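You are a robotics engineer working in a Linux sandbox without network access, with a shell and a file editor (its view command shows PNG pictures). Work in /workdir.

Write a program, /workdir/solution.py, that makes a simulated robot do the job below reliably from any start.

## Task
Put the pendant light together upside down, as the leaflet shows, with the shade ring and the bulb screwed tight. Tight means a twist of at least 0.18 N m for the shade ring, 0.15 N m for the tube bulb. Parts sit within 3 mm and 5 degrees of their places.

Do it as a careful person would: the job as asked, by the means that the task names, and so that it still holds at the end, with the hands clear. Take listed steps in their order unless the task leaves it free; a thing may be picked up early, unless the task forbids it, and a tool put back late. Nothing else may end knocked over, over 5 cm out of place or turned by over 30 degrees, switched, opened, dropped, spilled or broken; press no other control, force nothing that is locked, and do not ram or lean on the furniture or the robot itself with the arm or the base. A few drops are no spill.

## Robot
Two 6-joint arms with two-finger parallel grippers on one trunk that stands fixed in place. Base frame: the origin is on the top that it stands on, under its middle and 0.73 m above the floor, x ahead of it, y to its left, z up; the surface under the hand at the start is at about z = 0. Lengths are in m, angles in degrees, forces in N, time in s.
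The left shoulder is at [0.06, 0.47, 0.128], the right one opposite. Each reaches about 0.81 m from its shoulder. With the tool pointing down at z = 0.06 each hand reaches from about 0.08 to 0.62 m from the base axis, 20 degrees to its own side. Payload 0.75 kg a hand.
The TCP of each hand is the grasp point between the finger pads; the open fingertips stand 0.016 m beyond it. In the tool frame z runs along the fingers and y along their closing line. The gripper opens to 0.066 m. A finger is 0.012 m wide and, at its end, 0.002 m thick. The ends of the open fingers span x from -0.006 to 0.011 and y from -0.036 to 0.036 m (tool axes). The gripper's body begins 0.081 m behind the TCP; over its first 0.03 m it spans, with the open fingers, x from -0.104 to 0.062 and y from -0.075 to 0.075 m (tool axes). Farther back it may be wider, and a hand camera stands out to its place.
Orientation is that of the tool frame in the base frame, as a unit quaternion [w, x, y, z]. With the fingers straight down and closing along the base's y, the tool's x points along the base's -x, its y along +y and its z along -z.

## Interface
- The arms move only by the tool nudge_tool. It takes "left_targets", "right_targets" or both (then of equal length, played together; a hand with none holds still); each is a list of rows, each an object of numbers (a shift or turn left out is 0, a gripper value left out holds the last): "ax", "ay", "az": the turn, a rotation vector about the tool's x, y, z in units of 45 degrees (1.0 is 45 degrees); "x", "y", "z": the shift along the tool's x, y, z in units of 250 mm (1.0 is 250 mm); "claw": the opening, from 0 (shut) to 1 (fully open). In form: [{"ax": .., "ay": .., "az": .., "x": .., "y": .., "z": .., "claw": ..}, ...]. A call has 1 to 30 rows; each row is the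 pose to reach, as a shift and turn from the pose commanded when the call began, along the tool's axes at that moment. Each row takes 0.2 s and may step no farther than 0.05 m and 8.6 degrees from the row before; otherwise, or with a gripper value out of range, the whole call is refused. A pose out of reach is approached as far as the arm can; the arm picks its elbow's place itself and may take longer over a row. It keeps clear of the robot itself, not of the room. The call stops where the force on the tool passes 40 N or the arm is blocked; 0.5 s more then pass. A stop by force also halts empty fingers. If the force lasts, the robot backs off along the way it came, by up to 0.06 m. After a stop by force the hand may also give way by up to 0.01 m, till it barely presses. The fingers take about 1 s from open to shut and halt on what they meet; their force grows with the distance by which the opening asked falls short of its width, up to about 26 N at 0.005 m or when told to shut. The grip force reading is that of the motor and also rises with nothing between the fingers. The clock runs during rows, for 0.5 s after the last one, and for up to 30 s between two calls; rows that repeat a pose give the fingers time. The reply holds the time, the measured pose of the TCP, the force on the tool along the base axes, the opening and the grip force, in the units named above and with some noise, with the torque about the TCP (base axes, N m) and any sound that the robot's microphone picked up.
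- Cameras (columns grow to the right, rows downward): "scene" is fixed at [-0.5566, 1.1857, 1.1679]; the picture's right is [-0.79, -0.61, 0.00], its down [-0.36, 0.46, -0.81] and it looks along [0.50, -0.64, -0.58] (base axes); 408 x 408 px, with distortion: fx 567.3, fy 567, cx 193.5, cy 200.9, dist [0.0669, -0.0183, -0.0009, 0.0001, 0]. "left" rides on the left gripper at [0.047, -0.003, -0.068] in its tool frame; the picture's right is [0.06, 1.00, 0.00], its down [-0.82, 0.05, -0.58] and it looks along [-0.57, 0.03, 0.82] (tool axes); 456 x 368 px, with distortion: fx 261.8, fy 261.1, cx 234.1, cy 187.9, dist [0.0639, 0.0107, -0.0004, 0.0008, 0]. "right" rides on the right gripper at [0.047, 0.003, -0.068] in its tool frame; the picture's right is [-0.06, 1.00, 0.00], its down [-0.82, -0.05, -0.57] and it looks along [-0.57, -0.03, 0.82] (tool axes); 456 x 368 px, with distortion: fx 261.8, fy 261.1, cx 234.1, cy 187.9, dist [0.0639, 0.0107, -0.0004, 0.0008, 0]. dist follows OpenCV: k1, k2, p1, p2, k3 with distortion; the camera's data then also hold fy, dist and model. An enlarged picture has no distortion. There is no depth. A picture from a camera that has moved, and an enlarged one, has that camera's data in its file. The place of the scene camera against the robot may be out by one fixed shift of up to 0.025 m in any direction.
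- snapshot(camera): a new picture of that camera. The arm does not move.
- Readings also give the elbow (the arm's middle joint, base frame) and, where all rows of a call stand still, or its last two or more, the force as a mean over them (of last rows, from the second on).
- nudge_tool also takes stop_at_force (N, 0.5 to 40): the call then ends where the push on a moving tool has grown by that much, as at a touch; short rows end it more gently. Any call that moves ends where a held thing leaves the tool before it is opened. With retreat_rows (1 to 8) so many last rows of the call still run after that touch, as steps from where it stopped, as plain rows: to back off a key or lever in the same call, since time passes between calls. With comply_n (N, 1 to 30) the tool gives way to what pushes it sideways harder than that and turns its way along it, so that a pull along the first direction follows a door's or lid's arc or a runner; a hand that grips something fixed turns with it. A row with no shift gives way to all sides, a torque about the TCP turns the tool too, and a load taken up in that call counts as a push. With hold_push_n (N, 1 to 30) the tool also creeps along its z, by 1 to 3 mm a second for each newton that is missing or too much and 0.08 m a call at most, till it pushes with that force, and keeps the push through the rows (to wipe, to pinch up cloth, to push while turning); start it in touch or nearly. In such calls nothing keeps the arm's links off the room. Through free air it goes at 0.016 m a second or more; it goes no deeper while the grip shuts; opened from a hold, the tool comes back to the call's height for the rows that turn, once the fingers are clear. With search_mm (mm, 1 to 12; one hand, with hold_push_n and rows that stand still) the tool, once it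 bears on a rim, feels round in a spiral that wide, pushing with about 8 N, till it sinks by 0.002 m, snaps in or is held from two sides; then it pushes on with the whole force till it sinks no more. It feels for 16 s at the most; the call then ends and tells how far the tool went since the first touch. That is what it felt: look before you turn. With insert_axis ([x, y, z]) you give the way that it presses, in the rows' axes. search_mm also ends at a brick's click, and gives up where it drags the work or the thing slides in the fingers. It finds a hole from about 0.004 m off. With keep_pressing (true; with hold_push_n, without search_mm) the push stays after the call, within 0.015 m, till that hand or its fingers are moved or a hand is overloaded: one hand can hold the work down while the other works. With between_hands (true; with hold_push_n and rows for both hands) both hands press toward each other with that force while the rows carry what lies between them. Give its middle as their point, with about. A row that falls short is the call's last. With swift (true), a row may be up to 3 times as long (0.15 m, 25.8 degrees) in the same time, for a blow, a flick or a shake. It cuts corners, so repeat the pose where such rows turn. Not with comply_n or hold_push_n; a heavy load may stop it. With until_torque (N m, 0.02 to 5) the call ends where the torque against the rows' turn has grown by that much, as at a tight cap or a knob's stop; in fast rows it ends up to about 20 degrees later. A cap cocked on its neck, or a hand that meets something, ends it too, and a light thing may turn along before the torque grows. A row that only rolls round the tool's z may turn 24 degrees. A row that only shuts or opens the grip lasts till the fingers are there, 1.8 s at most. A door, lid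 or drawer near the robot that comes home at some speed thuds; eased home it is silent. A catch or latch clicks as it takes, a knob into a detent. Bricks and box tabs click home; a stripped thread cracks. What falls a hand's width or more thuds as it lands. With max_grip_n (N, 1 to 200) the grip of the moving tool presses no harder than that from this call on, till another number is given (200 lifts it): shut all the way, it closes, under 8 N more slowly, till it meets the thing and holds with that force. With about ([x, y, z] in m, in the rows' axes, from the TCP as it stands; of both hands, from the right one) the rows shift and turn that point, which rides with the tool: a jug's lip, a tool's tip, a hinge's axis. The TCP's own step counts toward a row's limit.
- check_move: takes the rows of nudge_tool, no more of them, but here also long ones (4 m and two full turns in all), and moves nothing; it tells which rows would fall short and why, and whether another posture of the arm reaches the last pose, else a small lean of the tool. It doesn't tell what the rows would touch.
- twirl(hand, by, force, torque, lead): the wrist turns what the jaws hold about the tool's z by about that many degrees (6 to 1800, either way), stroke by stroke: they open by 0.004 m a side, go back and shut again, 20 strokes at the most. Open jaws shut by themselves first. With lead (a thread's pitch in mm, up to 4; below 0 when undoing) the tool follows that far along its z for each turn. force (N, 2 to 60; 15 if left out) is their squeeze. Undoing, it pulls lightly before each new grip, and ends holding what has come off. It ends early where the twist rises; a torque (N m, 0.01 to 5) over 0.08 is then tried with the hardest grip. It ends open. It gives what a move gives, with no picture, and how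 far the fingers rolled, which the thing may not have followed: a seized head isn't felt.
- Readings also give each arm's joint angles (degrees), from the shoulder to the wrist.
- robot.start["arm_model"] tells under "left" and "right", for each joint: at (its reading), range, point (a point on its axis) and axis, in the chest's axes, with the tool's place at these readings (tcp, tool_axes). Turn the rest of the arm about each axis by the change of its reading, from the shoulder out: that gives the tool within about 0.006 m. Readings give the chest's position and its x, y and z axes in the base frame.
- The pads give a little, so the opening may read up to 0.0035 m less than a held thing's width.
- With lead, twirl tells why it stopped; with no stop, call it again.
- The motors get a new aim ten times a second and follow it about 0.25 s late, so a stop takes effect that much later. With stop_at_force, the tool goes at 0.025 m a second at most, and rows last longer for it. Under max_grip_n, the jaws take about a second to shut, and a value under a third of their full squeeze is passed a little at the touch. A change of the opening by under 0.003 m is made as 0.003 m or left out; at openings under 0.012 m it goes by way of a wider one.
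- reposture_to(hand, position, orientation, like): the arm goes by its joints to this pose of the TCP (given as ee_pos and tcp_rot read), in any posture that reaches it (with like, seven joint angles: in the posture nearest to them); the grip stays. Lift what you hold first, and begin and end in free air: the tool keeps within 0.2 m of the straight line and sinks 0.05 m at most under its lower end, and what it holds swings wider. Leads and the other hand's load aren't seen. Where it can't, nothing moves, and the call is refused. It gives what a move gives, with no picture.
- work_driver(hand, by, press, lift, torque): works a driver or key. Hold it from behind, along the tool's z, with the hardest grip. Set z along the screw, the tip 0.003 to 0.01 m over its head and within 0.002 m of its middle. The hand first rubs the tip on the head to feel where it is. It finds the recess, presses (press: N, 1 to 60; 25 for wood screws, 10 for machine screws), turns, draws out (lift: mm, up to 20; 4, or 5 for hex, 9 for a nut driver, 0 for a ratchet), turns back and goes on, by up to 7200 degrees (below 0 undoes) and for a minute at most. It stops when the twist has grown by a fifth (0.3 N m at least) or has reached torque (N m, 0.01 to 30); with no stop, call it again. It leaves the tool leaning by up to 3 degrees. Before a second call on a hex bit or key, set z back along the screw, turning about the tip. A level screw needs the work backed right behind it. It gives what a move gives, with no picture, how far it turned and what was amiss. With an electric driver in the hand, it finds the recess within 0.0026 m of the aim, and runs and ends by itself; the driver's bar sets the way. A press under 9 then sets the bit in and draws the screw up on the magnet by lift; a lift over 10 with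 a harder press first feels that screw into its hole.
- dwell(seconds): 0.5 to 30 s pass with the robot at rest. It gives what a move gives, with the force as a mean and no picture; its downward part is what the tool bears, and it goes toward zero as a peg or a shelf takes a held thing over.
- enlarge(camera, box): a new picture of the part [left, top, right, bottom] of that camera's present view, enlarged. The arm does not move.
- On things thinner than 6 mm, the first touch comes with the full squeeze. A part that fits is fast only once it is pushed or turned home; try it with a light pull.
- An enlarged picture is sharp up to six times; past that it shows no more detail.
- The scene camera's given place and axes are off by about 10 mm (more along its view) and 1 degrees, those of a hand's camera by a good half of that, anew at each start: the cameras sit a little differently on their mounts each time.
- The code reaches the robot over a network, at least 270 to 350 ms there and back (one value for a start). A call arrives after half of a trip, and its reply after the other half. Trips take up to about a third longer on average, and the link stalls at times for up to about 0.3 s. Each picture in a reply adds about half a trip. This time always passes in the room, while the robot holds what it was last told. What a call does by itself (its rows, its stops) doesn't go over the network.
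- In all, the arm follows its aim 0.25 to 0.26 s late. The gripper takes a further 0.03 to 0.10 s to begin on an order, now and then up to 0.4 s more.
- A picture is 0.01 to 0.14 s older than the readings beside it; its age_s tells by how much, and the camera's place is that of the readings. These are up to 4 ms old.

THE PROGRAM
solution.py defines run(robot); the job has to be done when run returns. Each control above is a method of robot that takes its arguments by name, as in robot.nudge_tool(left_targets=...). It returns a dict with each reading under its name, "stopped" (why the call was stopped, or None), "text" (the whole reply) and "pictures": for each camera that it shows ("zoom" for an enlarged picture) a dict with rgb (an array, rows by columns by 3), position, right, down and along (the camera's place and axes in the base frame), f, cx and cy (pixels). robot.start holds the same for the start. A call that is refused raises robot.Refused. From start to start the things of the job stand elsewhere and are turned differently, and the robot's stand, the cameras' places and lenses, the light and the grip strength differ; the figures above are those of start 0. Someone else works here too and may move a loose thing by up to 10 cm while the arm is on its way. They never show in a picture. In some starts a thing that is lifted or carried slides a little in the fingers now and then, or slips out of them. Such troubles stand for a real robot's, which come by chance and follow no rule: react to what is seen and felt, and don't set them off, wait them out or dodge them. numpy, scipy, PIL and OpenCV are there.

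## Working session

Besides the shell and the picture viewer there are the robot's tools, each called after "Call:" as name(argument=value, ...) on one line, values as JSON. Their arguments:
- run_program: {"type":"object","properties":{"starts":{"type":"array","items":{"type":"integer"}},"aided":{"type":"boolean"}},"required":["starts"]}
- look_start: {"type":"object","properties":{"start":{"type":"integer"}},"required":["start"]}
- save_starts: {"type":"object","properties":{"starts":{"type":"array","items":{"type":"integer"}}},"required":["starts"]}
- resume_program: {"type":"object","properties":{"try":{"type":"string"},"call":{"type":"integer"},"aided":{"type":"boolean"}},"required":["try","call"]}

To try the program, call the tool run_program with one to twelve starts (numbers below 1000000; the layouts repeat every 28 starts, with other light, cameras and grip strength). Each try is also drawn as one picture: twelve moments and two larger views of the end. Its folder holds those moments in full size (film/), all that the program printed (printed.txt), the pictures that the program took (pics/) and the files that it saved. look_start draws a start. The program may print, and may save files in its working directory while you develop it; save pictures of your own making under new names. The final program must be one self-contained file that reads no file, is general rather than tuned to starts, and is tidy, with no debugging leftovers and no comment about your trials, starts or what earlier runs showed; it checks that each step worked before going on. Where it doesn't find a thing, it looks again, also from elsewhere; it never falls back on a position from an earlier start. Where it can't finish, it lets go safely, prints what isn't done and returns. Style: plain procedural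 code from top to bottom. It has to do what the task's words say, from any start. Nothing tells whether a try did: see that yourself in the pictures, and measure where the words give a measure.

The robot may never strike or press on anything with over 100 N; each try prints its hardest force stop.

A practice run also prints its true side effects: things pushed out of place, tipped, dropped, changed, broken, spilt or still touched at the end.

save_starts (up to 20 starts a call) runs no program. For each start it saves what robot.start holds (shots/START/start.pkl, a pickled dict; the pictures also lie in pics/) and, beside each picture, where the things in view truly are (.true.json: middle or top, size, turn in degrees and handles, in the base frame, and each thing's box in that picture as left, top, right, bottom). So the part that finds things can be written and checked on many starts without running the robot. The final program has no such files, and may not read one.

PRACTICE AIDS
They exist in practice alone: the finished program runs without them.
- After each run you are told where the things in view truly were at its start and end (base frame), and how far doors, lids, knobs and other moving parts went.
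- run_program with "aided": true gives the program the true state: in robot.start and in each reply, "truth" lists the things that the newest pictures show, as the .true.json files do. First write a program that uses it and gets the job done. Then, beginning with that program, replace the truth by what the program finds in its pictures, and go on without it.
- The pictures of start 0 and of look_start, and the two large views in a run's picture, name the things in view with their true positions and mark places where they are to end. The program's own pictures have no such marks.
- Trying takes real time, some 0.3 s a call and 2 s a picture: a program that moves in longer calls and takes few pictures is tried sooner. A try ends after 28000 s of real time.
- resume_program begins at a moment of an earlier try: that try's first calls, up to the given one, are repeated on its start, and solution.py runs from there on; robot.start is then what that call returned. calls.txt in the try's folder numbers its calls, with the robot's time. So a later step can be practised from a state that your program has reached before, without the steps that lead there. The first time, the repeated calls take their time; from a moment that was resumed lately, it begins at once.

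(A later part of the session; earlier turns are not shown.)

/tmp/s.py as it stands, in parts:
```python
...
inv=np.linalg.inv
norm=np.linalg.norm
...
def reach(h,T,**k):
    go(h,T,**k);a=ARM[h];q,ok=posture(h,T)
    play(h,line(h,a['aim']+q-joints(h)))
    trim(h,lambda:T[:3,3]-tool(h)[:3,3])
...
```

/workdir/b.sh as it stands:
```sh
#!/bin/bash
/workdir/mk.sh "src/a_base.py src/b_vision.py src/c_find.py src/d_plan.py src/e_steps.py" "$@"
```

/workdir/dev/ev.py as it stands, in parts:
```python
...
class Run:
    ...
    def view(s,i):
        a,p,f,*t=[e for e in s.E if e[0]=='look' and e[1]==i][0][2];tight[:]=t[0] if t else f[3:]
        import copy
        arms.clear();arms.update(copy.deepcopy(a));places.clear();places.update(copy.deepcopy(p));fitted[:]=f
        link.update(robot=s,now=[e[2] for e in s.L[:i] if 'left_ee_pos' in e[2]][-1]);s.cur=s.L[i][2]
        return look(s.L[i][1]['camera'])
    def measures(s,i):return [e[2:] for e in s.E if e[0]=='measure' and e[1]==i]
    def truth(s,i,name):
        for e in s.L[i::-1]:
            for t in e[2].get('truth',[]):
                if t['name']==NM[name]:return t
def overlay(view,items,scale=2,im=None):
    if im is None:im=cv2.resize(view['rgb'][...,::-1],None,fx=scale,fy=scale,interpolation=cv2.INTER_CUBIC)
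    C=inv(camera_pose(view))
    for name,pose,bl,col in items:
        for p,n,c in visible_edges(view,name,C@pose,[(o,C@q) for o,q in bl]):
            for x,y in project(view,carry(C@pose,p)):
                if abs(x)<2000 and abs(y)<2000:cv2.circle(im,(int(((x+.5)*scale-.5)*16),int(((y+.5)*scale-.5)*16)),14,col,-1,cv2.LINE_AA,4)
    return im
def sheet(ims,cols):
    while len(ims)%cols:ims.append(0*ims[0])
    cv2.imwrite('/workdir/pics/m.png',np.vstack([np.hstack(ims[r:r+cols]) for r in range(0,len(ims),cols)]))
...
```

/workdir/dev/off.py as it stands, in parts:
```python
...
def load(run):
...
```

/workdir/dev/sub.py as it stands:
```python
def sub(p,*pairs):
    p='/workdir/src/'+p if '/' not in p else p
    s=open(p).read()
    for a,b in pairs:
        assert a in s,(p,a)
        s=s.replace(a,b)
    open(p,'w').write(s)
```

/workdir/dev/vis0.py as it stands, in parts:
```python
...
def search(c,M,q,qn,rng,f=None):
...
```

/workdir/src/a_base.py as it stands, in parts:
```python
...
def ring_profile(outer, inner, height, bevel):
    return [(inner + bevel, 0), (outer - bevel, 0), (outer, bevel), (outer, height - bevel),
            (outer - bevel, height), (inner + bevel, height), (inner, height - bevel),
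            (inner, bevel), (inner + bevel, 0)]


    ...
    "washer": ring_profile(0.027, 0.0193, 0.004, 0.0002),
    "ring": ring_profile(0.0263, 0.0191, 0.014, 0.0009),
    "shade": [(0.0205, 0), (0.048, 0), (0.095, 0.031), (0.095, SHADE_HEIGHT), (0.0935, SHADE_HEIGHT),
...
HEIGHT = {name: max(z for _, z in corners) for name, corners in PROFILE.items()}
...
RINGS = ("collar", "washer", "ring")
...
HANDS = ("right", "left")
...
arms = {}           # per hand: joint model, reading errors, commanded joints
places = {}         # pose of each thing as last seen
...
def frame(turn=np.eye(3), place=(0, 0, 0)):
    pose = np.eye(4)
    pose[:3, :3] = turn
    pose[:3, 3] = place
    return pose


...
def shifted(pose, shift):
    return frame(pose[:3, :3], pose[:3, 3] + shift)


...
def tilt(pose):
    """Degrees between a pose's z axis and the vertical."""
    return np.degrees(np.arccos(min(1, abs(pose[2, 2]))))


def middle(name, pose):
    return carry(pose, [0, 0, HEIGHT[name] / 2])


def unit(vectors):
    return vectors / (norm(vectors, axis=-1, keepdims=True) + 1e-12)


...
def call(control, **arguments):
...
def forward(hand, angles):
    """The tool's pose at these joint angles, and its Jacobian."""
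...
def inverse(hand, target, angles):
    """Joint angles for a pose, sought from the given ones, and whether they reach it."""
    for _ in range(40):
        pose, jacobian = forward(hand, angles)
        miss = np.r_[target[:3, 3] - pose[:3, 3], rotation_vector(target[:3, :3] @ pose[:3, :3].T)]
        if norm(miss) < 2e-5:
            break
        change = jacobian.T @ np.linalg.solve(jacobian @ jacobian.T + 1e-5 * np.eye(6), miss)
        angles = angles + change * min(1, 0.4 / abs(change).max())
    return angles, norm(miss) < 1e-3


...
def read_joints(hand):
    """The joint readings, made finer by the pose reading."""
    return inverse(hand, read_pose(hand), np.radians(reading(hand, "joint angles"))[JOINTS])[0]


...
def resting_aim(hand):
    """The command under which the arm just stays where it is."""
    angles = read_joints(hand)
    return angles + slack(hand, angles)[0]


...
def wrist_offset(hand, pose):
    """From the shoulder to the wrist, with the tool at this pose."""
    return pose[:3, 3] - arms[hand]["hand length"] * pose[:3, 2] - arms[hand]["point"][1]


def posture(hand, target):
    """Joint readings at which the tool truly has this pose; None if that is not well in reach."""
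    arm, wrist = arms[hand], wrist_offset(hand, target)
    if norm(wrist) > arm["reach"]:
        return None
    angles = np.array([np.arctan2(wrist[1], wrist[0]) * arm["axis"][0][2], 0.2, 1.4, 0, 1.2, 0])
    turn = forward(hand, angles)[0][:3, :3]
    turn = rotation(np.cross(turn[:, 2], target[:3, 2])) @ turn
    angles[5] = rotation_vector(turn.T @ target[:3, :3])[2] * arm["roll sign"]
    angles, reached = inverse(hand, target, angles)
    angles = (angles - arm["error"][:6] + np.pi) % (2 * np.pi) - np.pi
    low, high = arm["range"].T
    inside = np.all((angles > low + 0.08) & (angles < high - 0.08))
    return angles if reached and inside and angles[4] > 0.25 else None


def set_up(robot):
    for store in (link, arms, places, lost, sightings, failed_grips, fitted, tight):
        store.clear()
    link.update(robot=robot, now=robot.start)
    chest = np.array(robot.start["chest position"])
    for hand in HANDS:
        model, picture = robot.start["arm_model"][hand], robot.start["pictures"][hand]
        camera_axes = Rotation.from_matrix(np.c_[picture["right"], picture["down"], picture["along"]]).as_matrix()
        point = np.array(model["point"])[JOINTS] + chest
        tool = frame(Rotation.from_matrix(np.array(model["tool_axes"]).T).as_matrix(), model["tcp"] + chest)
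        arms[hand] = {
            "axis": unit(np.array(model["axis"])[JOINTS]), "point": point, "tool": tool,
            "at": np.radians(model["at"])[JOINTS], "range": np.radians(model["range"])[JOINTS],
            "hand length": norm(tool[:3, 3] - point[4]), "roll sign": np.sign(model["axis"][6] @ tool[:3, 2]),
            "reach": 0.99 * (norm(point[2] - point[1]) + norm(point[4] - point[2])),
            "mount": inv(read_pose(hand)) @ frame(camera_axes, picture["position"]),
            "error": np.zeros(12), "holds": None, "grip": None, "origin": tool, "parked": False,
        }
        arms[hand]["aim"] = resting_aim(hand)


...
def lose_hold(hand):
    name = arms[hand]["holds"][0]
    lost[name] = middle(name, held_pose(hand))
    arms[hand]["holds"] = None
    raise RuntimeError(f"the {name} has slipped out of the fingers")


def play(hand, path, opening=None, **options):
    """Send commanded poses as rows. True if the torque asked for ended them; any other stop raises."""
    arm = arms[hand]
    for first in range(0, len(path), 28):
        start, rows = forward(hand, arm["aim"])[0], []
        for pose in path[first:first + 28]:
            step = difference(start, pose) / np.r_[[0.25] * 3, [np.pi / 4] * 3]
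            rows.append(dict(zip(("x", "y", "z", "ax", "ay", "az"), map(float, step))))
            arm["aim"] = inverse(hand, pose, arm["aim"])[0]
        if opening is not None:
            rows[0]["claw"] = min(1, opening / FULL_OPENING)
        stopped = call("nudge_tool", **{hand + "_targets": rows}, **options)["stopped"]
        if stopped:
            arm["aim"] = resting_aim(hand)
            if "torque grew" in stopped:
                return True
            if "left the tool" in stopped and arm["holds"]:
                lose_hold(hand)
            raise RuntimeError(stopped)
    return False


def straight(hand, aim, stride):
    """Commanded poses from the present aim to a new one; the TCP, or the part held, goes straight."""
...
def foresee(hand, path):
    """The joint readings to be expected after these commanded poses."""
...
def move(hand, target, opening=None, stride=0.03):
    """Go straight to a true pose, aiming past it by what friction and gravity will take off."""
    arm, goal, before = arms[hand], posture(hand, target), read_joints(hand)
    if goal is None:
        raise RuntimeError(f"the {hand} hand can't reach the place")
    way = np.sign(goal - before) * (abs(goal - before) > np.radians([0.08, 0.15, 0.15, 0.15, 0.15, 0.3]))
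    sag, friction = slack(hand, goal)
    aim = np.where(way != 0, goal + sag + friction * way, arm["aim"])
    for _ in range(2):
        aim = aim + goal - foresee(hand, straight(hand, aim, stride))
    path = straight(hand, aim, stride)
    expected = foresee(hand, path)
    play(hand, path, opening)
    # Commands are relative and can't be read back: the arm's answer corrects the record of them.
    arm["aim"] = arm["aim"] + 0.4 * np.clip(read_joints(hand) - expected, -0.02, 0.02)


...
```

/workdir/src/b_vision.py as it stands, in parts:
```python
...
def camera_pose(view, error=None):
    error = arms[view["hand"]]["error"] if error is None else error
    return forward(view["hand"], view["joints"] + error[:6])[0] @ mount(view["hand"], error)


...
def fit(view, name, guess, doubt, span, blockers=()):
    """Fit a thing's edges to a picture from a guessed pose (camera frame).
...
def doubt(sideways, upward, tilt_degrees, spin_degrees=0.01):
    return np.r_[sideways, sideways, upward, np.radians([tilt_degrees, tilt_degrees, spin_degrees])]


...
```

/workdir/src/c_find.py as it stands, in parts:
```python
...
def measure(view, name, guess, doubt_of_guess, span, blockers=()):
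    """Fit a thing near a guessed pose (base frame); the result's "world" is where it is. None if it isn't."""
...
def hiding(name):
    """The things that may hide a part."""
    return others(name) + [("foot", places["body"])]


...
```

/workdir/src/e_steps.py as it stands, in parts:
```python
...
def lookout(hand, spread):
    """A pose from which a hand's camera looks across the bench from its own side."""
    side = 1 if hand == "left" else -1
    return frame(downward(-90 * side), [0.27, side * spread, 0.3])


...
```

```bash
cd /workdir && echo == 32; awk '/PICK .* collar True/{p=1} /SEAT collar/{p=0} p' runs/030_start32/trace.txt | grep -v down | cut -c1-140 | head -60
```

```text
== 32
 58  124 PICK left collar True
 61  129   again collar s82 n94 [-66.4 118.1  18.4] t0 true [-67 117  18] t0
 63  132   again collar s87 n96 [-65.1 117.9  19.2] t0 true [-67 117  18] t0
 68  139   claw left 0 w 0.0518 tcp [-63.1 113.6  29.4] true [-66 118  18] t0
 71  143   hold collar s76 n70 [ 3.3  0.3 17.8] lean 0.8 side -0.7 | [-63.9 115.7  78.9] t1 true [-65 116  80] t1
 75  148   hold collar s83 n78 [ 3.2  0.2 17.8] lean 0.7 side -0.8 | [ -0.6  -1.  171.6] t0 true [ -1   0 173] t1
 80  154   lowered [ -0.5  -0.7 158.1] t1 true [  0  -1 157] t1 F [5.4, -7.3, 2.1]
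 81  154   hold collar s86 n81 [ 3.2  0.2 17.8] lean 0.7 side -0.8 | [ -0.5  -0.7 158.1] t1 true [  0  -1 157] t1
101  188   lowered [ -0.6  -0.2 123.7] t2 true [  1  -1 122] t2 F [2.8, -3.6, 0.6]
102  188   hold collar s100 n26 [ 2.9  1.2 15.7] lean -14.6 side -1.0 | [  1.2  -1.3 125.6] t13 true [  1  -1 122] t2
106  194   hold collar none [ 2.9  1.2 15.7] lean -14.6 side -1.0 | [-65.2 110.7 187.9] t13 true [-67 112 184] t2
106  194 TROUBLE none RuntimeError: the collar doesn't go on ['fit_part', 'transfer', 'put_on']
111  206   claw left 0.066 w 0.0648 tcp [-108.   159.6   31.7] true [-109  156   18] t0
113  210 laid [-109.5  155.5   21.3] t0 true [-109  156   18] t0
114  211   claw left 0.0719 w 0.0659 tcp [-95.9 157.8 192.3] true [-109  156   18] t0
117  220 socket left s86 n66 [-0.8  1.6  0.7]
117  220 PICK left collar True
120  225   again collar s85 n97 [-107.5  156.7   17.9] t0 true [-109  156   18] t0
122  227   again collar s89 n98 [-107.5  156.7   18.6] t0 true [-109  156   18] t0
125  233   claw left 0 w 0.0514 tcp [-105.8  152.2   29.4] true [-109  156   18] t0
128  236   hold collar s85 n77 [ 3.   0.2 17.5] lean 1.1 side -0.3 | [-106.9  156.    78. ] t1 true [-108  157   78] t1
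132  242   hold collar s84 n79 [ 3.   0.2 17.5] lean 0.9 side -0.5 | [ -1.1  -0.9 169. ] t0 true [ -1   1 169] t1
138  249   lowered [ -0.    0.6 157. ] t0 true [  1  -1 157] t1 F [0.1, 0.8, 0.3]
139  249   hold collar s90 n84 [ 3.   0.2 17.5] lean 0.9 side -0.5 | [ -0.    0.6 157. ] t0 true [  1  -2 157] t1
154  265   lowered [ -0.6  -0.6 119.5] t1 true [  0   1 119] t1 F [0.9, -2.9, 2.1]
155  265   hold collar s76 n20 [ 2.   0.8 11.1] lean -1.7 side -0.4 | [  0.6  -1.5 125.8] t3 true [  0   1 119] t1
159  271   hold collar none [ 2.   0.8 11.1] lean -1.7 side -0.4 | [-65.  109.4 184.9] t3 true [-67 112 177] t1
159  271 TROUBLE none RuntimeError: the collar doesn't go on ['fit_part', 'transfer', 'put_on']
166  285   claw left 0.066 w 0.064 tcp [-110.4  158.3   29.4] true [-109  155   18] t0
168  289 laid [-108.9  155.5   24.8] t0 true [-109  156   18] t0
169  290   claw left 0.07150000000000001 w 0.0655 tcp [-110.1  158.   188.6] true [-109  156   18] t0
172  298 socket left s87 n82 [-0.6  0.7  1.1]
172  298 PICK left collar True
175  303   again collar s97 n94 [-108.4  156.4   22.9] t0 true [-109  156   18] t0
177  305   again collar s90 n101 [-108.5  155.5   19.6] t0 true [-109  156   18] t0
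180  311   claw left 0 w 0.0514 tcp [-112.6  155.9   28.9] true [-108  156   18] t0
183  315   hold collar s97 n91 [ 0.3  0.2 17.7] lean 14.2 side 0.1 | [-120.2  153.3   77.8] t1 true [-121  153   79] t0
187  321   hold collar s85 n79 [ 0.3  0.2 17.7] lean 14.2 side 0.1 | [  1.1  -0.1 171. ] t0 true [  1   0 171] t1
192  326   lowered [  0.5   0.5 158.3] t0 true [  2   1 160] t0 F [0.3, 0.3, 0.3]
193  326   hold collar s92 n85 [ 0.   0.4 18.1] lean 14.3 side 0.4 | [  0.5   0.3 157.9] t1 true [  2   1 160] t0
204  338   lowered [ -0.7  -1.4 120.7] t0 true [  0  -1 122] t1 F [1.5, -1.1, 1.1]
205  338   hold collar s96 n26 [ 0.   0.4 18.1] lean 14.3 side 0.4 | [ -0.7  -1.4 120.7] t0 true [  0  -1 122] t1
206  340   claw left 0.066 w 0.0659 tcp [ -5.5  -0.8 129.7] true [  0  -1 118] t0
```

```bash
cd /workdir && python3 dev/ev.py 4 1 030_start20 310 314 339 343 030_start32 102 106 155 159 030_start29 323 327
```

```text
(no output)
```

View /workdir/pics/m.png

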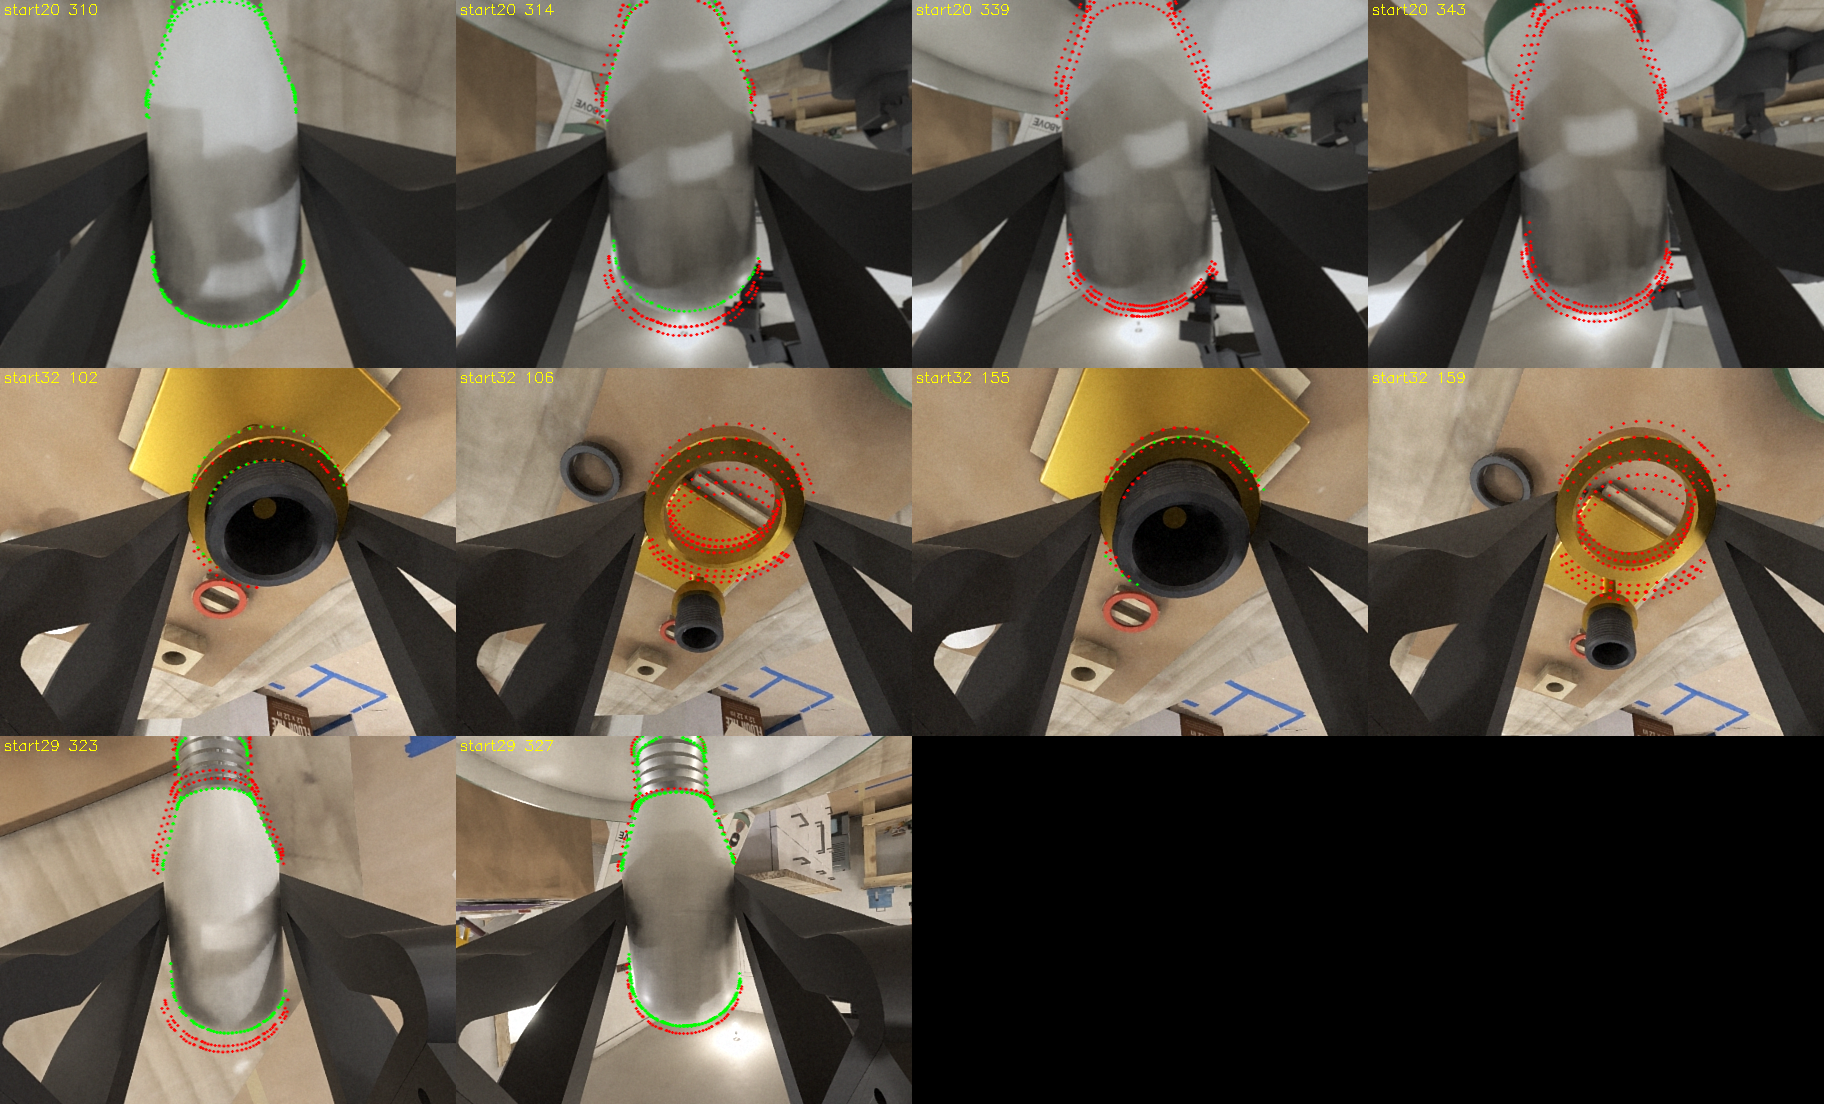

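```bash
cd /workdir && cat > dev/t14.py <<'E'
# error (true - estimate) of the held part over the socket: along the camera's horizontal heading, across, up
import sys,re,pickle,glob,numpy as np
np.set_printoptions(precision=1,suppress=True,linewidth=200)
out={}
for d in sorted(sum((glob.glob('/workdir/runs/%s_start*'%a) for a in sys.argv[1:]),[])):
    L=pickle.load(open(d+'/log.pkl','rb'));name=None;seen=set()
    for l in open(d+'/trace.txt'):
        m=re.search(r'PICK (\w+) (\w+)',l)
        if m:hand,name=m.groups();new=True
        m=re.search(r'^ *(\d+) +\d+ +down (\w+) \[(.*?)\] t(\d+) true \[(.*?)\] t(\d+)',l)
        if m and new:
            new=False;i=int(m[1]);p=L[i][2]['pictures'][hand]
            a=np.cross([0,0,1],p['right'])*[1,1,0];a/=np.linalg.norm(a)
            e=np.array(m[5].split(),float)-np.array(m[3].split(),float)
            out.setdefault(name,[]).append([e@a,e@np.cross(a,[0,0,1]),e[2],np.degrees(np.arcsin(-p['along'][2]))])
for n,v in out.items():
    v=np.array(v);print(n,len(v),'median',np.median(v,0),'sd',v.std(0))
    if n=='bulb':print(np.sort(v[:,0]))
E
python3 dev/t14.py 028 029 030
```

```text
collar 40 median [-0.2 -0.   0.2 66.6] sd [1.3 0.6 1.3 9.1]
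shade 37 median [ 0.7  0.8  1.5 55.6] sd [0.7 0.8 1.  2. ]
washer 36 median [ 0.2  0.2  0.9 69.7] sd [0.9 0.7 0.7 7.4]
ring 35 median [-0.1  0.2 -0.5 68.2] sd [ 0.9  0.8  1.1 11.4]
bulb 34 median [ 2.7 -0.1  1.3  3.3] sd [0.8 0.8 0.8 1.8]
[1.1 1.1 1.3 1.3 1.8 1.9 2.1 2.1 2.1 2.2 2.2 2.3 2.3 2.3 2.5 2.5 2.7 2.8 2.8 2.8 2.8 2.9 3.  3.  3.1 3.1 3.2 3.2 3.3 3.4 3.6 3.9 4.  4.5]
```

```bash
cd /workdir && cat > dev/t15.py <<'E'
exec(open('/workdir/dev/ev.py').read().split("if __name__")[0])
import re
ims=[];out=[]
for d in sorted(glob.glob('/workdir/runs/030_start*')+glob.glob('/workdir/runs/029_start*')):
    t=open(d+'/trace.txt').read();m=re.search(r'(\d+) +\d+ PICK (\w+) bulb True',t)
    if not m:continue
    R=Run(d.split('/')[-1]);i=int(m[1]);v=R.view(i)
    M=[x for x in R.measures(i) if x[0]=='ring' and x[5]]
    if not M:continue
    ring=M[0][5]['world'];C=camera_pose(v);a=unit(C[:3,2]*[1,1,0])
    s=measure(v,'shade',shifted(ring,[0,0,-0.007]),doubt(.004,.004,.4),.005,[('ring',ring),('body',shifted(ring,[0,0,-.131]))])
    if s:
        e=(s['world'][:3,3]-ring[:3,3]+[0,0,.007])*1000-(np.array(R.truth(i,'shade')['centre'])-R.truth(i,'ring')['centre'])*[1000,1000,0]
        out.append([e@a,e[2]])
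    if len(ims)<2:ims.append(overlay(v,[('ring',ring,M[0][4],(0,255,0))],4)[:700,500:1300])
print(len(out),np.median(out,0),np.std(out,0));sheet(ims,2)
E
python3 dev/t15.py
```

```text
19 [ 1.5 -0.4] [0.9 0.3]
```

View /workdir/pics/m.png

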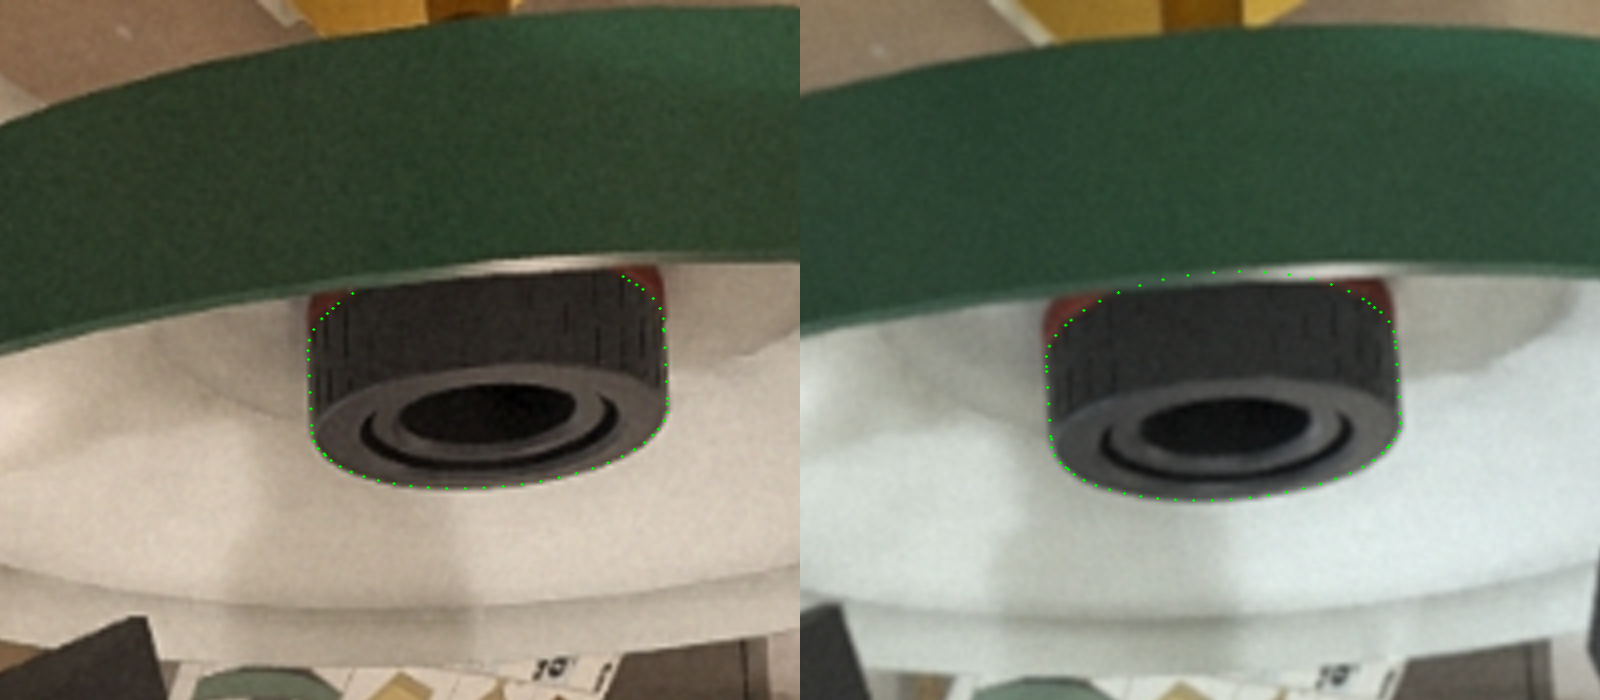

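```bash
cd /workdir && python3 - <<'E'
exec(open('dev/sub.py').read())
sub('a_base.py',('ring_profile(0.0263, 0.0191, 0.014, 0.0009)','ring_profile(0.0265, 0.0191, 0.014, 0.0009)'))
E
cat > dev/t16.py <<'E'
# hold re-measurements over the socket: unmoved vs best alternative, against truth
exec(open('/workdir/dev/ev.py').read().split("if __name__")[0])
import multiprocessing as mp
cv2.setNumThreads(1)
def one(d):
    R=Run(d.split('/')[-1]);out=[]
    for i in R.looks:
        M=R.measures(i)
        if len(M)<3 or M[0][2][0]!=0.0001 or not M[0][4] or M[1][0]!=M[0][0]:continue
        name=M[0][0];v=R.view(i);C=camera_pose(v);bl=M[0][4];body=dict(bl)['body']
        u=fit(v,name,inv(C)@M[0][1],M[0][2],M[0][3],[(o,inv(C)@p) for o,p in bl])
        alt=[m[5] for m in M[1:] if m[0]==name and m[5]]
        t=R.truth(i,name);tc=np.array(t['centre'])-[*R.truth(i,'body')['centre'][:2],0];tt=min(t['tilt'],180-t['tilt'])
        err=lambda P:'%4.1f/%2d'%(norm(middle(name,P)-body[:3,3]-tc)*1000,abs(tilt(P)-tt))
        b=max(alt,key=quality,default=None)
        out.append('%-6s %-12s %3d u s%2d n%3d e%s | '%(name,R.name,i,u['share']*100,u['count'],err(M[0][1]))+('s%3d n%3d e%s'%(b['share']*100,b['count'],err(b['world'])) if b else 'none'))
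    return out
with mp.Pool(2) as p:o=sum(p.map(one,sorted(sum((glob.glob('/workdir/runs/%s_start*'%a) for a in sys.argv[1:]),[])),1),[])
o.sort(key=lambda l:(l[:6],l[27:30]))
open('/tmp/t16.txt','w').write('\n'.join(o));print(len(o))
E
python3 dev/t16.py 029 030; cut -c1-6 /tmp/t16.txt | uniq -c; grep -v ^bulb /tmp/t16.txt | awk '{$2=substr($2,3,1) substr($2,10)}1' | head -90
```

```text
171
     80 bulb  
     49 collar
     11 ring  
     26 shade 
      5 washer
collar 99 75 u s40 n 11 e 1.9/ 5 | s 78 n 26 e 2.1/ 3
collar 035 75 u s40 n 25 e 2.0/10 | s 97 n 33 e 1.1/ 9
collar 924 92 u s43 n 19 e 0.3/ 0 | s 76 n 23 e 2.6/ 7
collar 050 109 u s50 n 20 e 0.9/ 0 | s 84 n 22 e 4.2/ 5
collar 027 73 u s52 n 22 e 0.6/ 0 | s 80 n 21 e 5.1/ 6
collar 028 97 u s53 n 23 e 1.8/ 0 | s 96 n 29 e 4.0/ 9
collar 031 71 u s53 n 23 e 1.7/ 0 | s 77 n 35 e 1.7/ 2
collar 029 95 u s55 n 50 e 1.3/ 2 | s 83 n 88 e 1.1/ 0
collar 921 57 u s57 n 55 e 2.8/ 0 | s 95 n 89 e 1.7/ 0
collar 927 72 u s57 n 26 e 1.1/ 0 | s 84 n 28 e 4.8/15
collar 920 169 u s58 n 23 e 1.0/ 4 | s 76 n 23 e 3.8/ 3
collar 032 155 u s60 n 21 e 1.8/ 0 | s 76 n 20 e 7.2/ 2
collar 030 99 u s61 n 21 e 0.9/ 0 | s 70 n 28 e 4.3/ 2
collar 926 96 u s63 n 19 e 1.7/ 1 | s 79 n 23 e 2.2/ 0
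collar 031 53 u s64 n 57 e 1.2/ 1 | s 93 n 88 e 1.2/ 0
collar 032 102 u s65 n 28 e 2.5/ 0 | s100 n 26 e 3.6/11
collar 050 90 u s65 n 62 e 0.4/ 2 | s 87 n 87 e 0.3/ 0
collar 90 78 u s67 n 65 e 1.0/ 2 | s 81 n 81 e 1.0/ 0
collar 913 92 u s70 n 14 e 0.9/ 0 | s100 n 32 e 1.7/ 0
collar 920 147 u s73 n 71 e 0.7/ 1 | s 81 n 81 e 0.9/ 0
collar 99 65 u s75 n 69 e 1.0/ 1 | s 72 n 75 e 1.8/ 5
collar 034 105 u s75 n 27 e 1.8/ 0 | s 77 n 24 e 1.6/ 5
collar 035 98 u s76 n 26 e 1.5/ 0 | s 85 n 30 e 2.4/ 0
collar 054 94 u s77 n 21 e 1.4/ 0 | s 92 n 23 e 2.5/ 0
collar 922 72 u s78 n 76 e 1.2/ 0 | s 87 n 88 e 1.5/ 0
collar 924 75 u s78 n 76 e 1.2/ 0 | s 80 n 78 e 1.1/ 0
collar 925 72 u s78 n 15 e 0.5/ 0 | s 96 n 28 e 0.9/14
collar 027 52 u s79 n 79 e 1.1/ 0 | s 79 n 80 e 1.1/ 0
collar 919 79 u s80 n 83 e 2.1/ 0 | s 87 n 85 e 2.2/ 0
collar 919 100 u s80 n 24 e 0.6/ 0 | s 90 n 28 e 0.3/ 1
collar 028 75 u s80 n 80 e 1.2/ 0 | s 81 n 80 e 1.0/ 0
collar 033 94 u s80 n 29 e 2.2/ 0 | s 88 n 32 e 2.5/ 2
collar 920 141 u s81 n 79 e 1.7/ 0 | s 78 n 72 e 1.9/ 0
collar 99 57 u s81 n 79 e 0.7/ 0 | s 76 n 71 e 0.7/ 0
collar 924 82 u s82 n 80 e 1.3/ 0 | s 80 n 76 e 1.3/ 0
collar 925 55 u s82 n 69 e 0.9/ 0 | s 89 n 75 e 0.8/ 0
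collar 927 55 u s82 n 84 e 1.2/ 0 | s 84 n 86 e 1.1/ 0
collar 020 62 u s82 n 69 e 0.9/ 1 | s 83 n 70 e 0.9/ 1
collar 020 75 u s82 n 19 e 0.9/ 1 | s 86 n 20 e 1.0/ 0
collar 029 97 u s82 n 85 e 0.2/ 0 | s 86 n 90 e 0.6/ 0
collar 035 58 u s82 n 79 e 2.2/ 0 | s 93 n 88 e 2.0/ 0
collar 90 87 u s83 n 83 e 2.2/ 0 | s 86 n 86 e 2.1/ 0
collar 925 61 u s83 n 70 e 1.5/ 0 | s 84 n 71 e 1.6/ 0
collar 028 82 u s83 n 82 e 1.0/ 0 | s 82 n 80 e 1.0/ 0
collar 032 75 u s83 n 78 e 1.8/ 0 | s 81 n 75 e 1.7/ 0
collar 020 55 u s84 n 71 e 2.2/ 0 | s 86 n 73 e 2.3/ 0
collar 030 76 u s84 n 78 e 2.0/ 0 | s 86 n 81 e 1.7/ 0
collar 032 132 u s84 n 79 e 1.9/ 0 | s 83 n 78 e 1.9/ 0
collar 032 193 u s84 n 78 e 2.3/ 0 | s 92 n 85 e 2.7/ 0
ring 029 231 u s25 n 17 e 1.9/ 4 | s 89 n 74 e 0.5/ 1
ring 031 203 u s32 n 29 e 3.0/ 0 | s 96 n 80 e 3.5/ 0
ring 033 377 u s32 n 16 e 1.8/ 1 | s 98 n 56 e 1.5/ 1
ring 923 198 u s42 n 36 e 5.2/ 0 | s 89 n 77 e 5.5/ 0
ring 035 234 u s44 n 16 e 1.0/ 1 | s100 n 55 e 0.9/ 2
ring 034 245 u s48 n 17 e 1.7/ 0 | s100 n 36 e 2.5/ 0
ring 99 196 u s51 n 30 e 3.0/ 1 | s100 n 51 e 0.5/ 2
ring 925 213 u s52 n 47 e 2.8/ 1 | s 96 n 87 e 3.0/ 0
ring 029 243 u s65 n 38 e 1.3/ 0 | s 88 n 56 e 1.1/ 3
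ring 030 237 u s79 n 55 e 2.1/ 1 | s 92 n 63 e 1.7/ 2
ring 922 230 u s92 n 76 e 3.2/ 0 | s 91 n 72 e 3.5/ 0
shade 029 139 u s 4 n 2 e 3.9/ 0 | s 93 n 44 e 2.4/ 0
shade 90 158 u s100 n 18 e 1.6/ 1 | none
shade 90 181 u s100 n 19 e 2.2/ 0 | none
shade 033 142 u s11 n 5 e 7.0/ 1 | s 92 n 49 e 3.1/ 0
shade 913 116 u s19 n 8 e 4.5/ 1 | s 95 n 40 e 1.0/ 0
shade 921 147 u s20 n 6 e10.2/ 5 | s100 n 33 e 4.0/ 0
shade 920 194 u s31 n 11 e 3.0/ 0 | s100 n 33 e 3.7/ 0
shade 99 99 u s32 n 9 e 6.0/ 1 | s100 n 30 e 3.6/ 0
shade 032 252 u s33 n 11 e 4.2/ 0 | s 87 n 29 e 3.5/ 0
shade 90 232 u s34 n 10 e 5.4/ 3 | s100 n 28 e 1.0/ 0
shade 99 114 u s37 n 9 e 3.7/ 1 | s100 n 22 e 3.4/ 1
shade 90 137 u s47 n 9 e 2.4/ 0 | none
shade 924 169 u s47 n 10 e 1.1/ 0 | s100 n 20 e 1.8/ 0
shade 920 212 u s48 n 12 e 1.8/ 0 | s100 n 25 e 1.6/ 0
shade 923 97 u s48 n 12 e 1.5/ 0 | s100 n 27 e 2.0/ 0
shade 054 137 u s54 n 12 e 2.7/ 0 | s100 n 25 e 2.1/ 0
shade 924 148 u s57 n 12 e 3.4/ 0 | none
shade 033 158 u s57 n 19 e 3.5/ 0 | s 87 n 28 e 2.6/ 0
shade 919 147 u s58 n 20 e 1.7/ 0 | s 92 n 25 e 2.0/ 0
shade 035 156 u s60 n 12 e 3.4/ 1 | s100 n 22 e 2.1/ 1
shade 034 145 u s75 n 24 e 1.8/ 0 | s 81 n 27 e 3.2/ 0
shade 034 151 u s81 n 27 e 3.1/ 0 | s 81 n 27 e 3.3/ 0
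shade 921 153 u s82 n 29 e 2.1/ 0 | s100 n 33 e 1.6/ 0
shade 923 112 u s82 n 19 e 1.7/ 1 | s100 n 21 e 2.0/ 0
shade 926 135 u s90 n 20 e 1.0/ 0 | none
shade 926 154 u s95 n 20 e 1.5/ 1 | s100 n 20 e 0.9/ 0
washer 050 193 u s32 n 27 e 1.9/ 0 | s100 n 84 e 1.0/ 0
washer 033 309 u s48 n 48 e 2.8/ 1 | s100 n 97 e 0.9/ 0
washer 028 179 u s52 n 48 e 1.6/ 3 | s100 n 89 e 2.0/ 2
washer 020 160 u s57 n 48 e 5.4/ 1 | s100 n 89 e 2.7/ 1
```

```bash
cd /workdir && python3 - <<'E'
import re
for l in open('/tmp/t16.txt'):
    if not l.startswith('bulb'):continue
    n=re.findall(r's *(\d+) n *(\d+) e *([\d.]+)/ *(\d+)',l[24:]);n=[list(map(float,x)) for x in n]
    if len(n)<2 or n[1][1]>1.2*n[0][1] or n[0][3]>2 or n[1][3]>2:print(l[7:].rstrip().replace('_start',' '))
E
```

```text
030 50  334 u s34 n 35 e 6.3/ 0 | s 64 n 66 e 2.4/ 0
030 29  327 u s36 n 45 e 1.7/ 4 | s 71 n 92 e 2.5/ 2
029 21  337 u s38 n 32 e 0.9/ 1 | s 76 n 66 e 2.9/ 1
029 19  315 u s41 n 44 e 2.9/ 1 | s 76 n 81 e 3.3/ 1
029 23  300 u s42 n 41 e 4.8/ 1 | s 75 n 76 e 4.6/ 0
029 22  332 u s43 n 46 e 3.6/ 0 | s 72 n 77 e 3.5/ 3
029 24  392 u s44 n 50 e 2.4/ 4 | s 68 n 86 e 3.2/ 2
029 13  298 u s45 n 51 e 0.7/ 1 | s 73 n 82 e 1.5/ 0
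030 29  360 u s45 n 54 e 1.0/ 5 | s 69 n 88 e 3.7/ 5
030 20  314 u s47 n 47 e 2.0/ 0 | s 66 n 62 e 4.3/ 0
029 0   439 u s51 n 55 e 5.4/ 2 | s 74 n 77 e 3.6/ 2
030 20  339 u s55 n 53 e 3.5/ 6 | s 63 n 64 e 3.2/ 1
030 34  349 u s56 n 60 e 2.0/ 3 | s 70 n 74 e 2.7/ 3
030 50  385 u s56 n 60 e 2.2/ 1 | s 78 n 87 e 2.6/ 1
029 22  313 u s57 n 66 e 3.1/ 3 | none
029 22  357 u s59 n 66 e 2.4/ 1 | s 87 n 95 e 2.3/ 2
029 24  394 u s60 n 74 e 3.7/ 5 | s 79 n 91 e 2.9/ 4
030 50  345 u s61 n 68 e 2.6/ 2 | s 66 n 73 e 3.5/ 5
029 24  367 u s62 n 70 e 2.3/ 2 | s 72 n 86 e 3.1/ 1
029 24  372 u s63 n 73 e 3.7/ 3 | s 74 n 84 e 3.5/ 3
029 21  339 u s64 n 57 e 3.5/ 5 | s 78 n 71 e 2.9/ 2
030 20  322 u s64 n 60 e 4.2/ 1 | s 66 n 62 e 4.3/ 3
030 50  360 u s64 n 72 e 4.0/ 4 | s 67 n 74 e 3.4/ 7
029 9   301 u s65 n 58 e 3.6/ 1 | s 78 n 71 e 3.2/ 2
029 13  308 u s66 n 75 e 2.8/ 3 | s 75 n 85 e 2.2/ 2
029 19  338 u s66 n 70 e 3.4/ 0 | s 80 n 85 e 3.1/ 1
030 20  378 u s66 n 63 e 3.5/ 2 | none
030 32  421 u s66 n 68 e 3.6/ 3 | s 80 n 84 e 3.6/ 2
029 19  317 u s67 n 70 e 2.8/ 4 | s 68 n 78 e 5.9/ 4
030 54  309 u s67 n 83 e 2.5/ 2 | s 80 n 92 e 2.5/ 3
029 19  326 u s68 n 79 e 6.5/ 4 | s 66 n 71 e 3.7/ 3
029 21  365 u s68 n 58 e 3.0/ 2 | s 76 n 70 e 2.4/ 0
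030 20  385 u s68 n 65 e 3.4/ 2 | s 60 n 65 e 3.8/ 3
030 54  305 u s68 n 80 e 1.5/ 3 | s 70 n 88 e 1.7/ 2
029 9   283 u s69 n 59 e 3.0/ 3 | s 75 n 65 e 3.2/ 2
030 50  336 u s69 n 73 e 2.9/ 1 | s 79 n 88 e 3.3/ 1
030 29  373 u s71 n 91 e 3.8/ 4 | s 78 n 90 e 3.3/ 1
029 13  300 u s72 n 80 e 2.7/ 3 | s 69 n 78 e 3.1/ 3
029 9   287 u s74 n 63 e 3.9/ 3 | s 75 n 63 e 4.2/ 4
030 50  367 u s75 n 82 e 3.5/ 4 | s 79 n 86 e 2.9/ 3
030 29  365 u s77 n 97 e 4.3/ 6 | s 72 n 93 e 4.1/ 5
030 50  374 u s77 n 84 e 3.0/ 3 | s 79 n 88 e 3.0/ 2
029 24  403 u s79 n 91 e 2.7/ 3 | s 83 n 94 e 2.6/ 3
```

```bash
cd /workdir && cat > dev/t17.py <<'E'
# measured tilt of rings at the close looks vs truth, for two priors
exec(open('/workdir/dev/ev.py').read().split("if __name__")[0])
import multiprocessing as mp,re
cv2.setNumThreads(1)
def one(d):
    R=Run(d.split('/')[-1]);out=[]
    for m in re.finditer(r'(?m)^ *(\d+) +\d+ +again (collar|washer|ring) .* true \[.*\] t(\d+)',open(d+'/trace.txt').read()):
        i,name,t=int(m[1]),m[2],int(m[3]);v=R.view(i);r=[];g=places[name]
        g=frame(np.eye(3),middle(name,g)-[0,0,HEIGHT[name]/2])
        for p in (6,20):
            f=measure(v,name,g,doubt(.004,.003,p),.006,hiding(name));r.append(tilt(f['world']) if f else -1)
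        out.append((name,min(t,180-t),*r,R.name,i))
    return out
with mp.Pool(2) as p:o=sum(p.map(one,sorted(sum((glob.glob('/workdir/runs/%s_start*'%a) for a in sys.argv[1:]),[])),1),[])
for n in RINGS:
    a=np.array([x[2:4] for x in o if x[0]==n and x[1]==0]);print(n,len(a),np.percentile(a,[50,90,97,100],0).T)
    print([(x[1],round(x[2]),round(x[3])) for x in o if x[0]==n and x[1]>0])
E
python3 dev/t17.py 028 029 030; python3 dev/ev.py 4 1 030_start33 194 196 227 250
```

```text
collar 71 [[1.6 5.2 6.5 7.3]
 [1.9 5.6 7.4 8.6]]
[(18, 11, 15), (18, 14, 16), (55, -1, -1), (55, 25, 32), (55, -1, 49), (55, 15, 30), (55, -1, 47), (55, 23, 29), (55, -1, 34), (55, 13, 14), (55, 5, 5), (17, 9, 9), (17, 9, 10), (24, 12, 22), (24, 14, 22), (23, 5, 20), (23, 7, 22), (24, 13, 17), (24, 11, 16), (23, 7, 21), (23, 7, 12)]
washer 79 [[ 1.1  2.2  2.7  2.9]
 [ 1.7  4.   8.3 11.9]]
[(14, 6, 6), (14, 3, 4), (12, 8, 18), (12, 10, 11), (12, 7, 9), (12, 8, 9), (12, 5, 11), (10, -1, -1), (10, 8, 9), (10, 2, 8), (10, 10, 10), (10, 6, 8)]
ring 89 [[ 1.6  2.9  4.1  4.8]
 [ 1.9  6.5 14.3 16.9]]
[(22, 13, 21), (22, 14, 16), (26, 7, -1), (26, -1, -1), (24, -1, 23), (24, -1, 22), (14, 10, 12), (14, 11, 12), (13, 10, 12), (13, 11, 12), (26, -1, 25), (26, -1, -1)]
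```

View /workdir/pics/m.png

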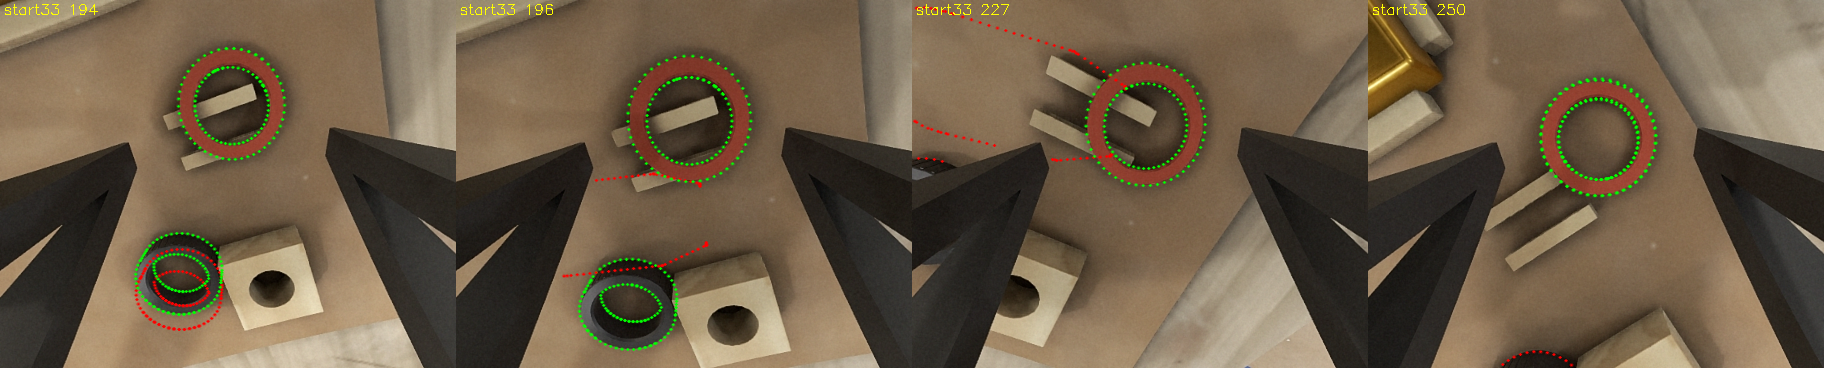

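```bash
cd /workdir && cp -r src src_v3 && python3 - <<'E'
exec(open('dev/sub.py').read())
sub('a_base.py',
("""        angles = angles + change * min(1, 0.4 / abs(change).max())
""","""        angles = angles + change * min(1, 0.4 / abs(change).max())
        angles[2] = max(angles[2], arms[hand]["stretched"] + 0.04)     # else the elbow might flip over
"""),
('''def posture(hand, target):
    """Joint readings at which the tool truly has this pose; None if that is not well in reach."""
    arm, wrist = arms[hand], wrist_offset(hand, target)
    if norm(wrist) > arm["reach"]:
''','''def posture(hand, target, spare=False):
    """Joint readings at which the tool truly has this pose; None if that is not in reach, or has none to spare."""
    arm, wrist = arms[hand], wrist_offset(hand, target)
    if norm(wrist) > arm["reach"] - 0.01 * spare:
'''),
("""    inside = np.all((angles > low + 0.08) & (angles < high - 0.08))
    return angles if reached and inside and angles[4] > 0.25 else None
""","""    margin = min((angles - low).min(), (high - angles).min(), angles[4] - 0.15)
    return angles if reached and margin > (0.17 if spare else 0.06) else None
"""),
("""        arms[hand] = {
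""","""        upper_arm, forearm = point[2] - point[1], point[4] - point[2]
        arms[hand] = {
"""),
("""            "reach": 0.99 * (norm(point[2] - point[1]) + norm(point[4] - point[2])),
""","""            "reach": 0.99 * (norm(upper_arm) + norm(forearm)),
            "stretched": np.radians(model["at"][3]) - np.arccos(unit(upper_arm) @ unit(forearm)),
"""),
("""        stopped = call("nudge_tool", **{hand + "_targets": rows}, **options)["stopped"]
        if stopped:
            arm["aim"] = resting_aim(hand)
            if "torque grew" in stopped:
                return True
            if "left the tool" in stopped and arm["holds"]:
                lose_hold(hand)
            raise RuntimeError(stopped)
""","""        reply = call("nudge_tool", **{hand + "_targets": rows}, **options)
        stopped = reply["stopped"] or next((note for note in reply if "out of reach" in note), None)
        if stopped:
            arm["aim"] = resting_aim(hand)
            if "torque grew" in stopped:
                return True
            if "left the tool" in stopped and arm["holds"]:
                lose_hold(hand)
            raise RuntimeError(stopped)
"""),
("""        aim = aim + goal - foresee(hand, straight(hand, aim, stride))
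""","""        aim = aim + np.clip(goal - foresee(hand, straight(hand, aim, stride)), -0.05, 0.05)
"""))
E
python3 - <<'E'
exec(open('/workdir/dev/ev.py').read().split("if __name__")[0])
for run in ('030_start34','030_start20','030_start31'):
    R=Run(run);R.start=R.L[0][2];set_up(R)
    for h in HANDS:
        a=arms[h];q=read_joints(h);best=max(np.arange(0,.5,.002),key=lambda e:norm(wrist_offset(h,forward(h,np.r_[q[:2],e,q[3:]])[0])))
        print(run,h,np.degrees([a['stretched'],best,q[2]]),R.start['arm_model'][h]['at'][3],np.degrees(foresee(h,straight(h,posture(h,lookout(h,.44)),.03))-posture(h,lookout(h,.44))))
# elbow angles at which the robot refused because of its own body
import glob
mx=[]
for f in glob.glob('/workdir/runs/0[23][089]_start*/log.pkl'):
    L=pickle.load(open(f,'rb'))
    for n,k,r in L:
        for h in HANDS:
            if h+'_targets' in k:mx.append((r[h+'_joint angles'][3],r[h+'_joint angles'][1],r[h+'_joint angles'][5],*(np.array(r[h+'_ee_pos'])*1000),any('out of reach' in x for x in r)))
mx=np.array(sorted(mx)[::-1]);print(mx[:12])
E
```

```text
030_start34 right [11.2 11.2 79.9] 79.89 [ 0.3  0.9 -0.1  0.  -0.1  0.4]
030_start34 left [11.2 11.2 13.5] 15.09 [ 0.3  0.9 -0.1  0.1 -0.1  0.4]
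030_start20 right [11.2 11.2 85.6] 85.49 [ 0.3  0.9 -0.1  0.1 -0.1  0.4]
030_start20 left [11.2 11.2 40.2] 39.81 [ 0.3  0.9 -0.1  0.1 -0.1  0.4]
030_start31 right [11.2 11.2 69.2] 69.1 [ 0.3  0.9 -0.1  0.  -0.1  0.4]
030_start31 left [11.2 11.2 48.2] 48.25 [ 0.3  0.9 -0.1  0.1 -0.1  0.4]
[[ 153.2  -15.9   41.9  234.6 -390.6   17.8    0. ]
 [ 153.2  -16.2   42.1  235.  -390.3   18.7    0. ]
 [ 153.1  -16.2   42.2  235.  -390.6   19.1    1. ]
 [ 153.1  -16.2   42.1  235.  -390.4   18.8    0. ]
 [ 153.    -7.    48.5  260.1 -393.1   19.3    0. ]
 [ 153.    -7.4   50.6  261.8 -391.5   25.7    0. ]
 [ 153.    -7.8   50.6  262.7 -391.7   27.     0. ]
 [ 152.9   -7.2   48.5  261.  -393.9   19.7    0. ]
 [ 152.9  -10.1   96.7  -46.5  303.1  154.7    1. ]
 [ 152.4  -15.5   35.4  260.7 -377.6   22.6    0. ]
 [ 152.4  -22.    53.6  141.2  330.    37.     0. ]
 [ 152.3   -6.2   50.5  233.1 -343.8   21.4    0. ]]
```

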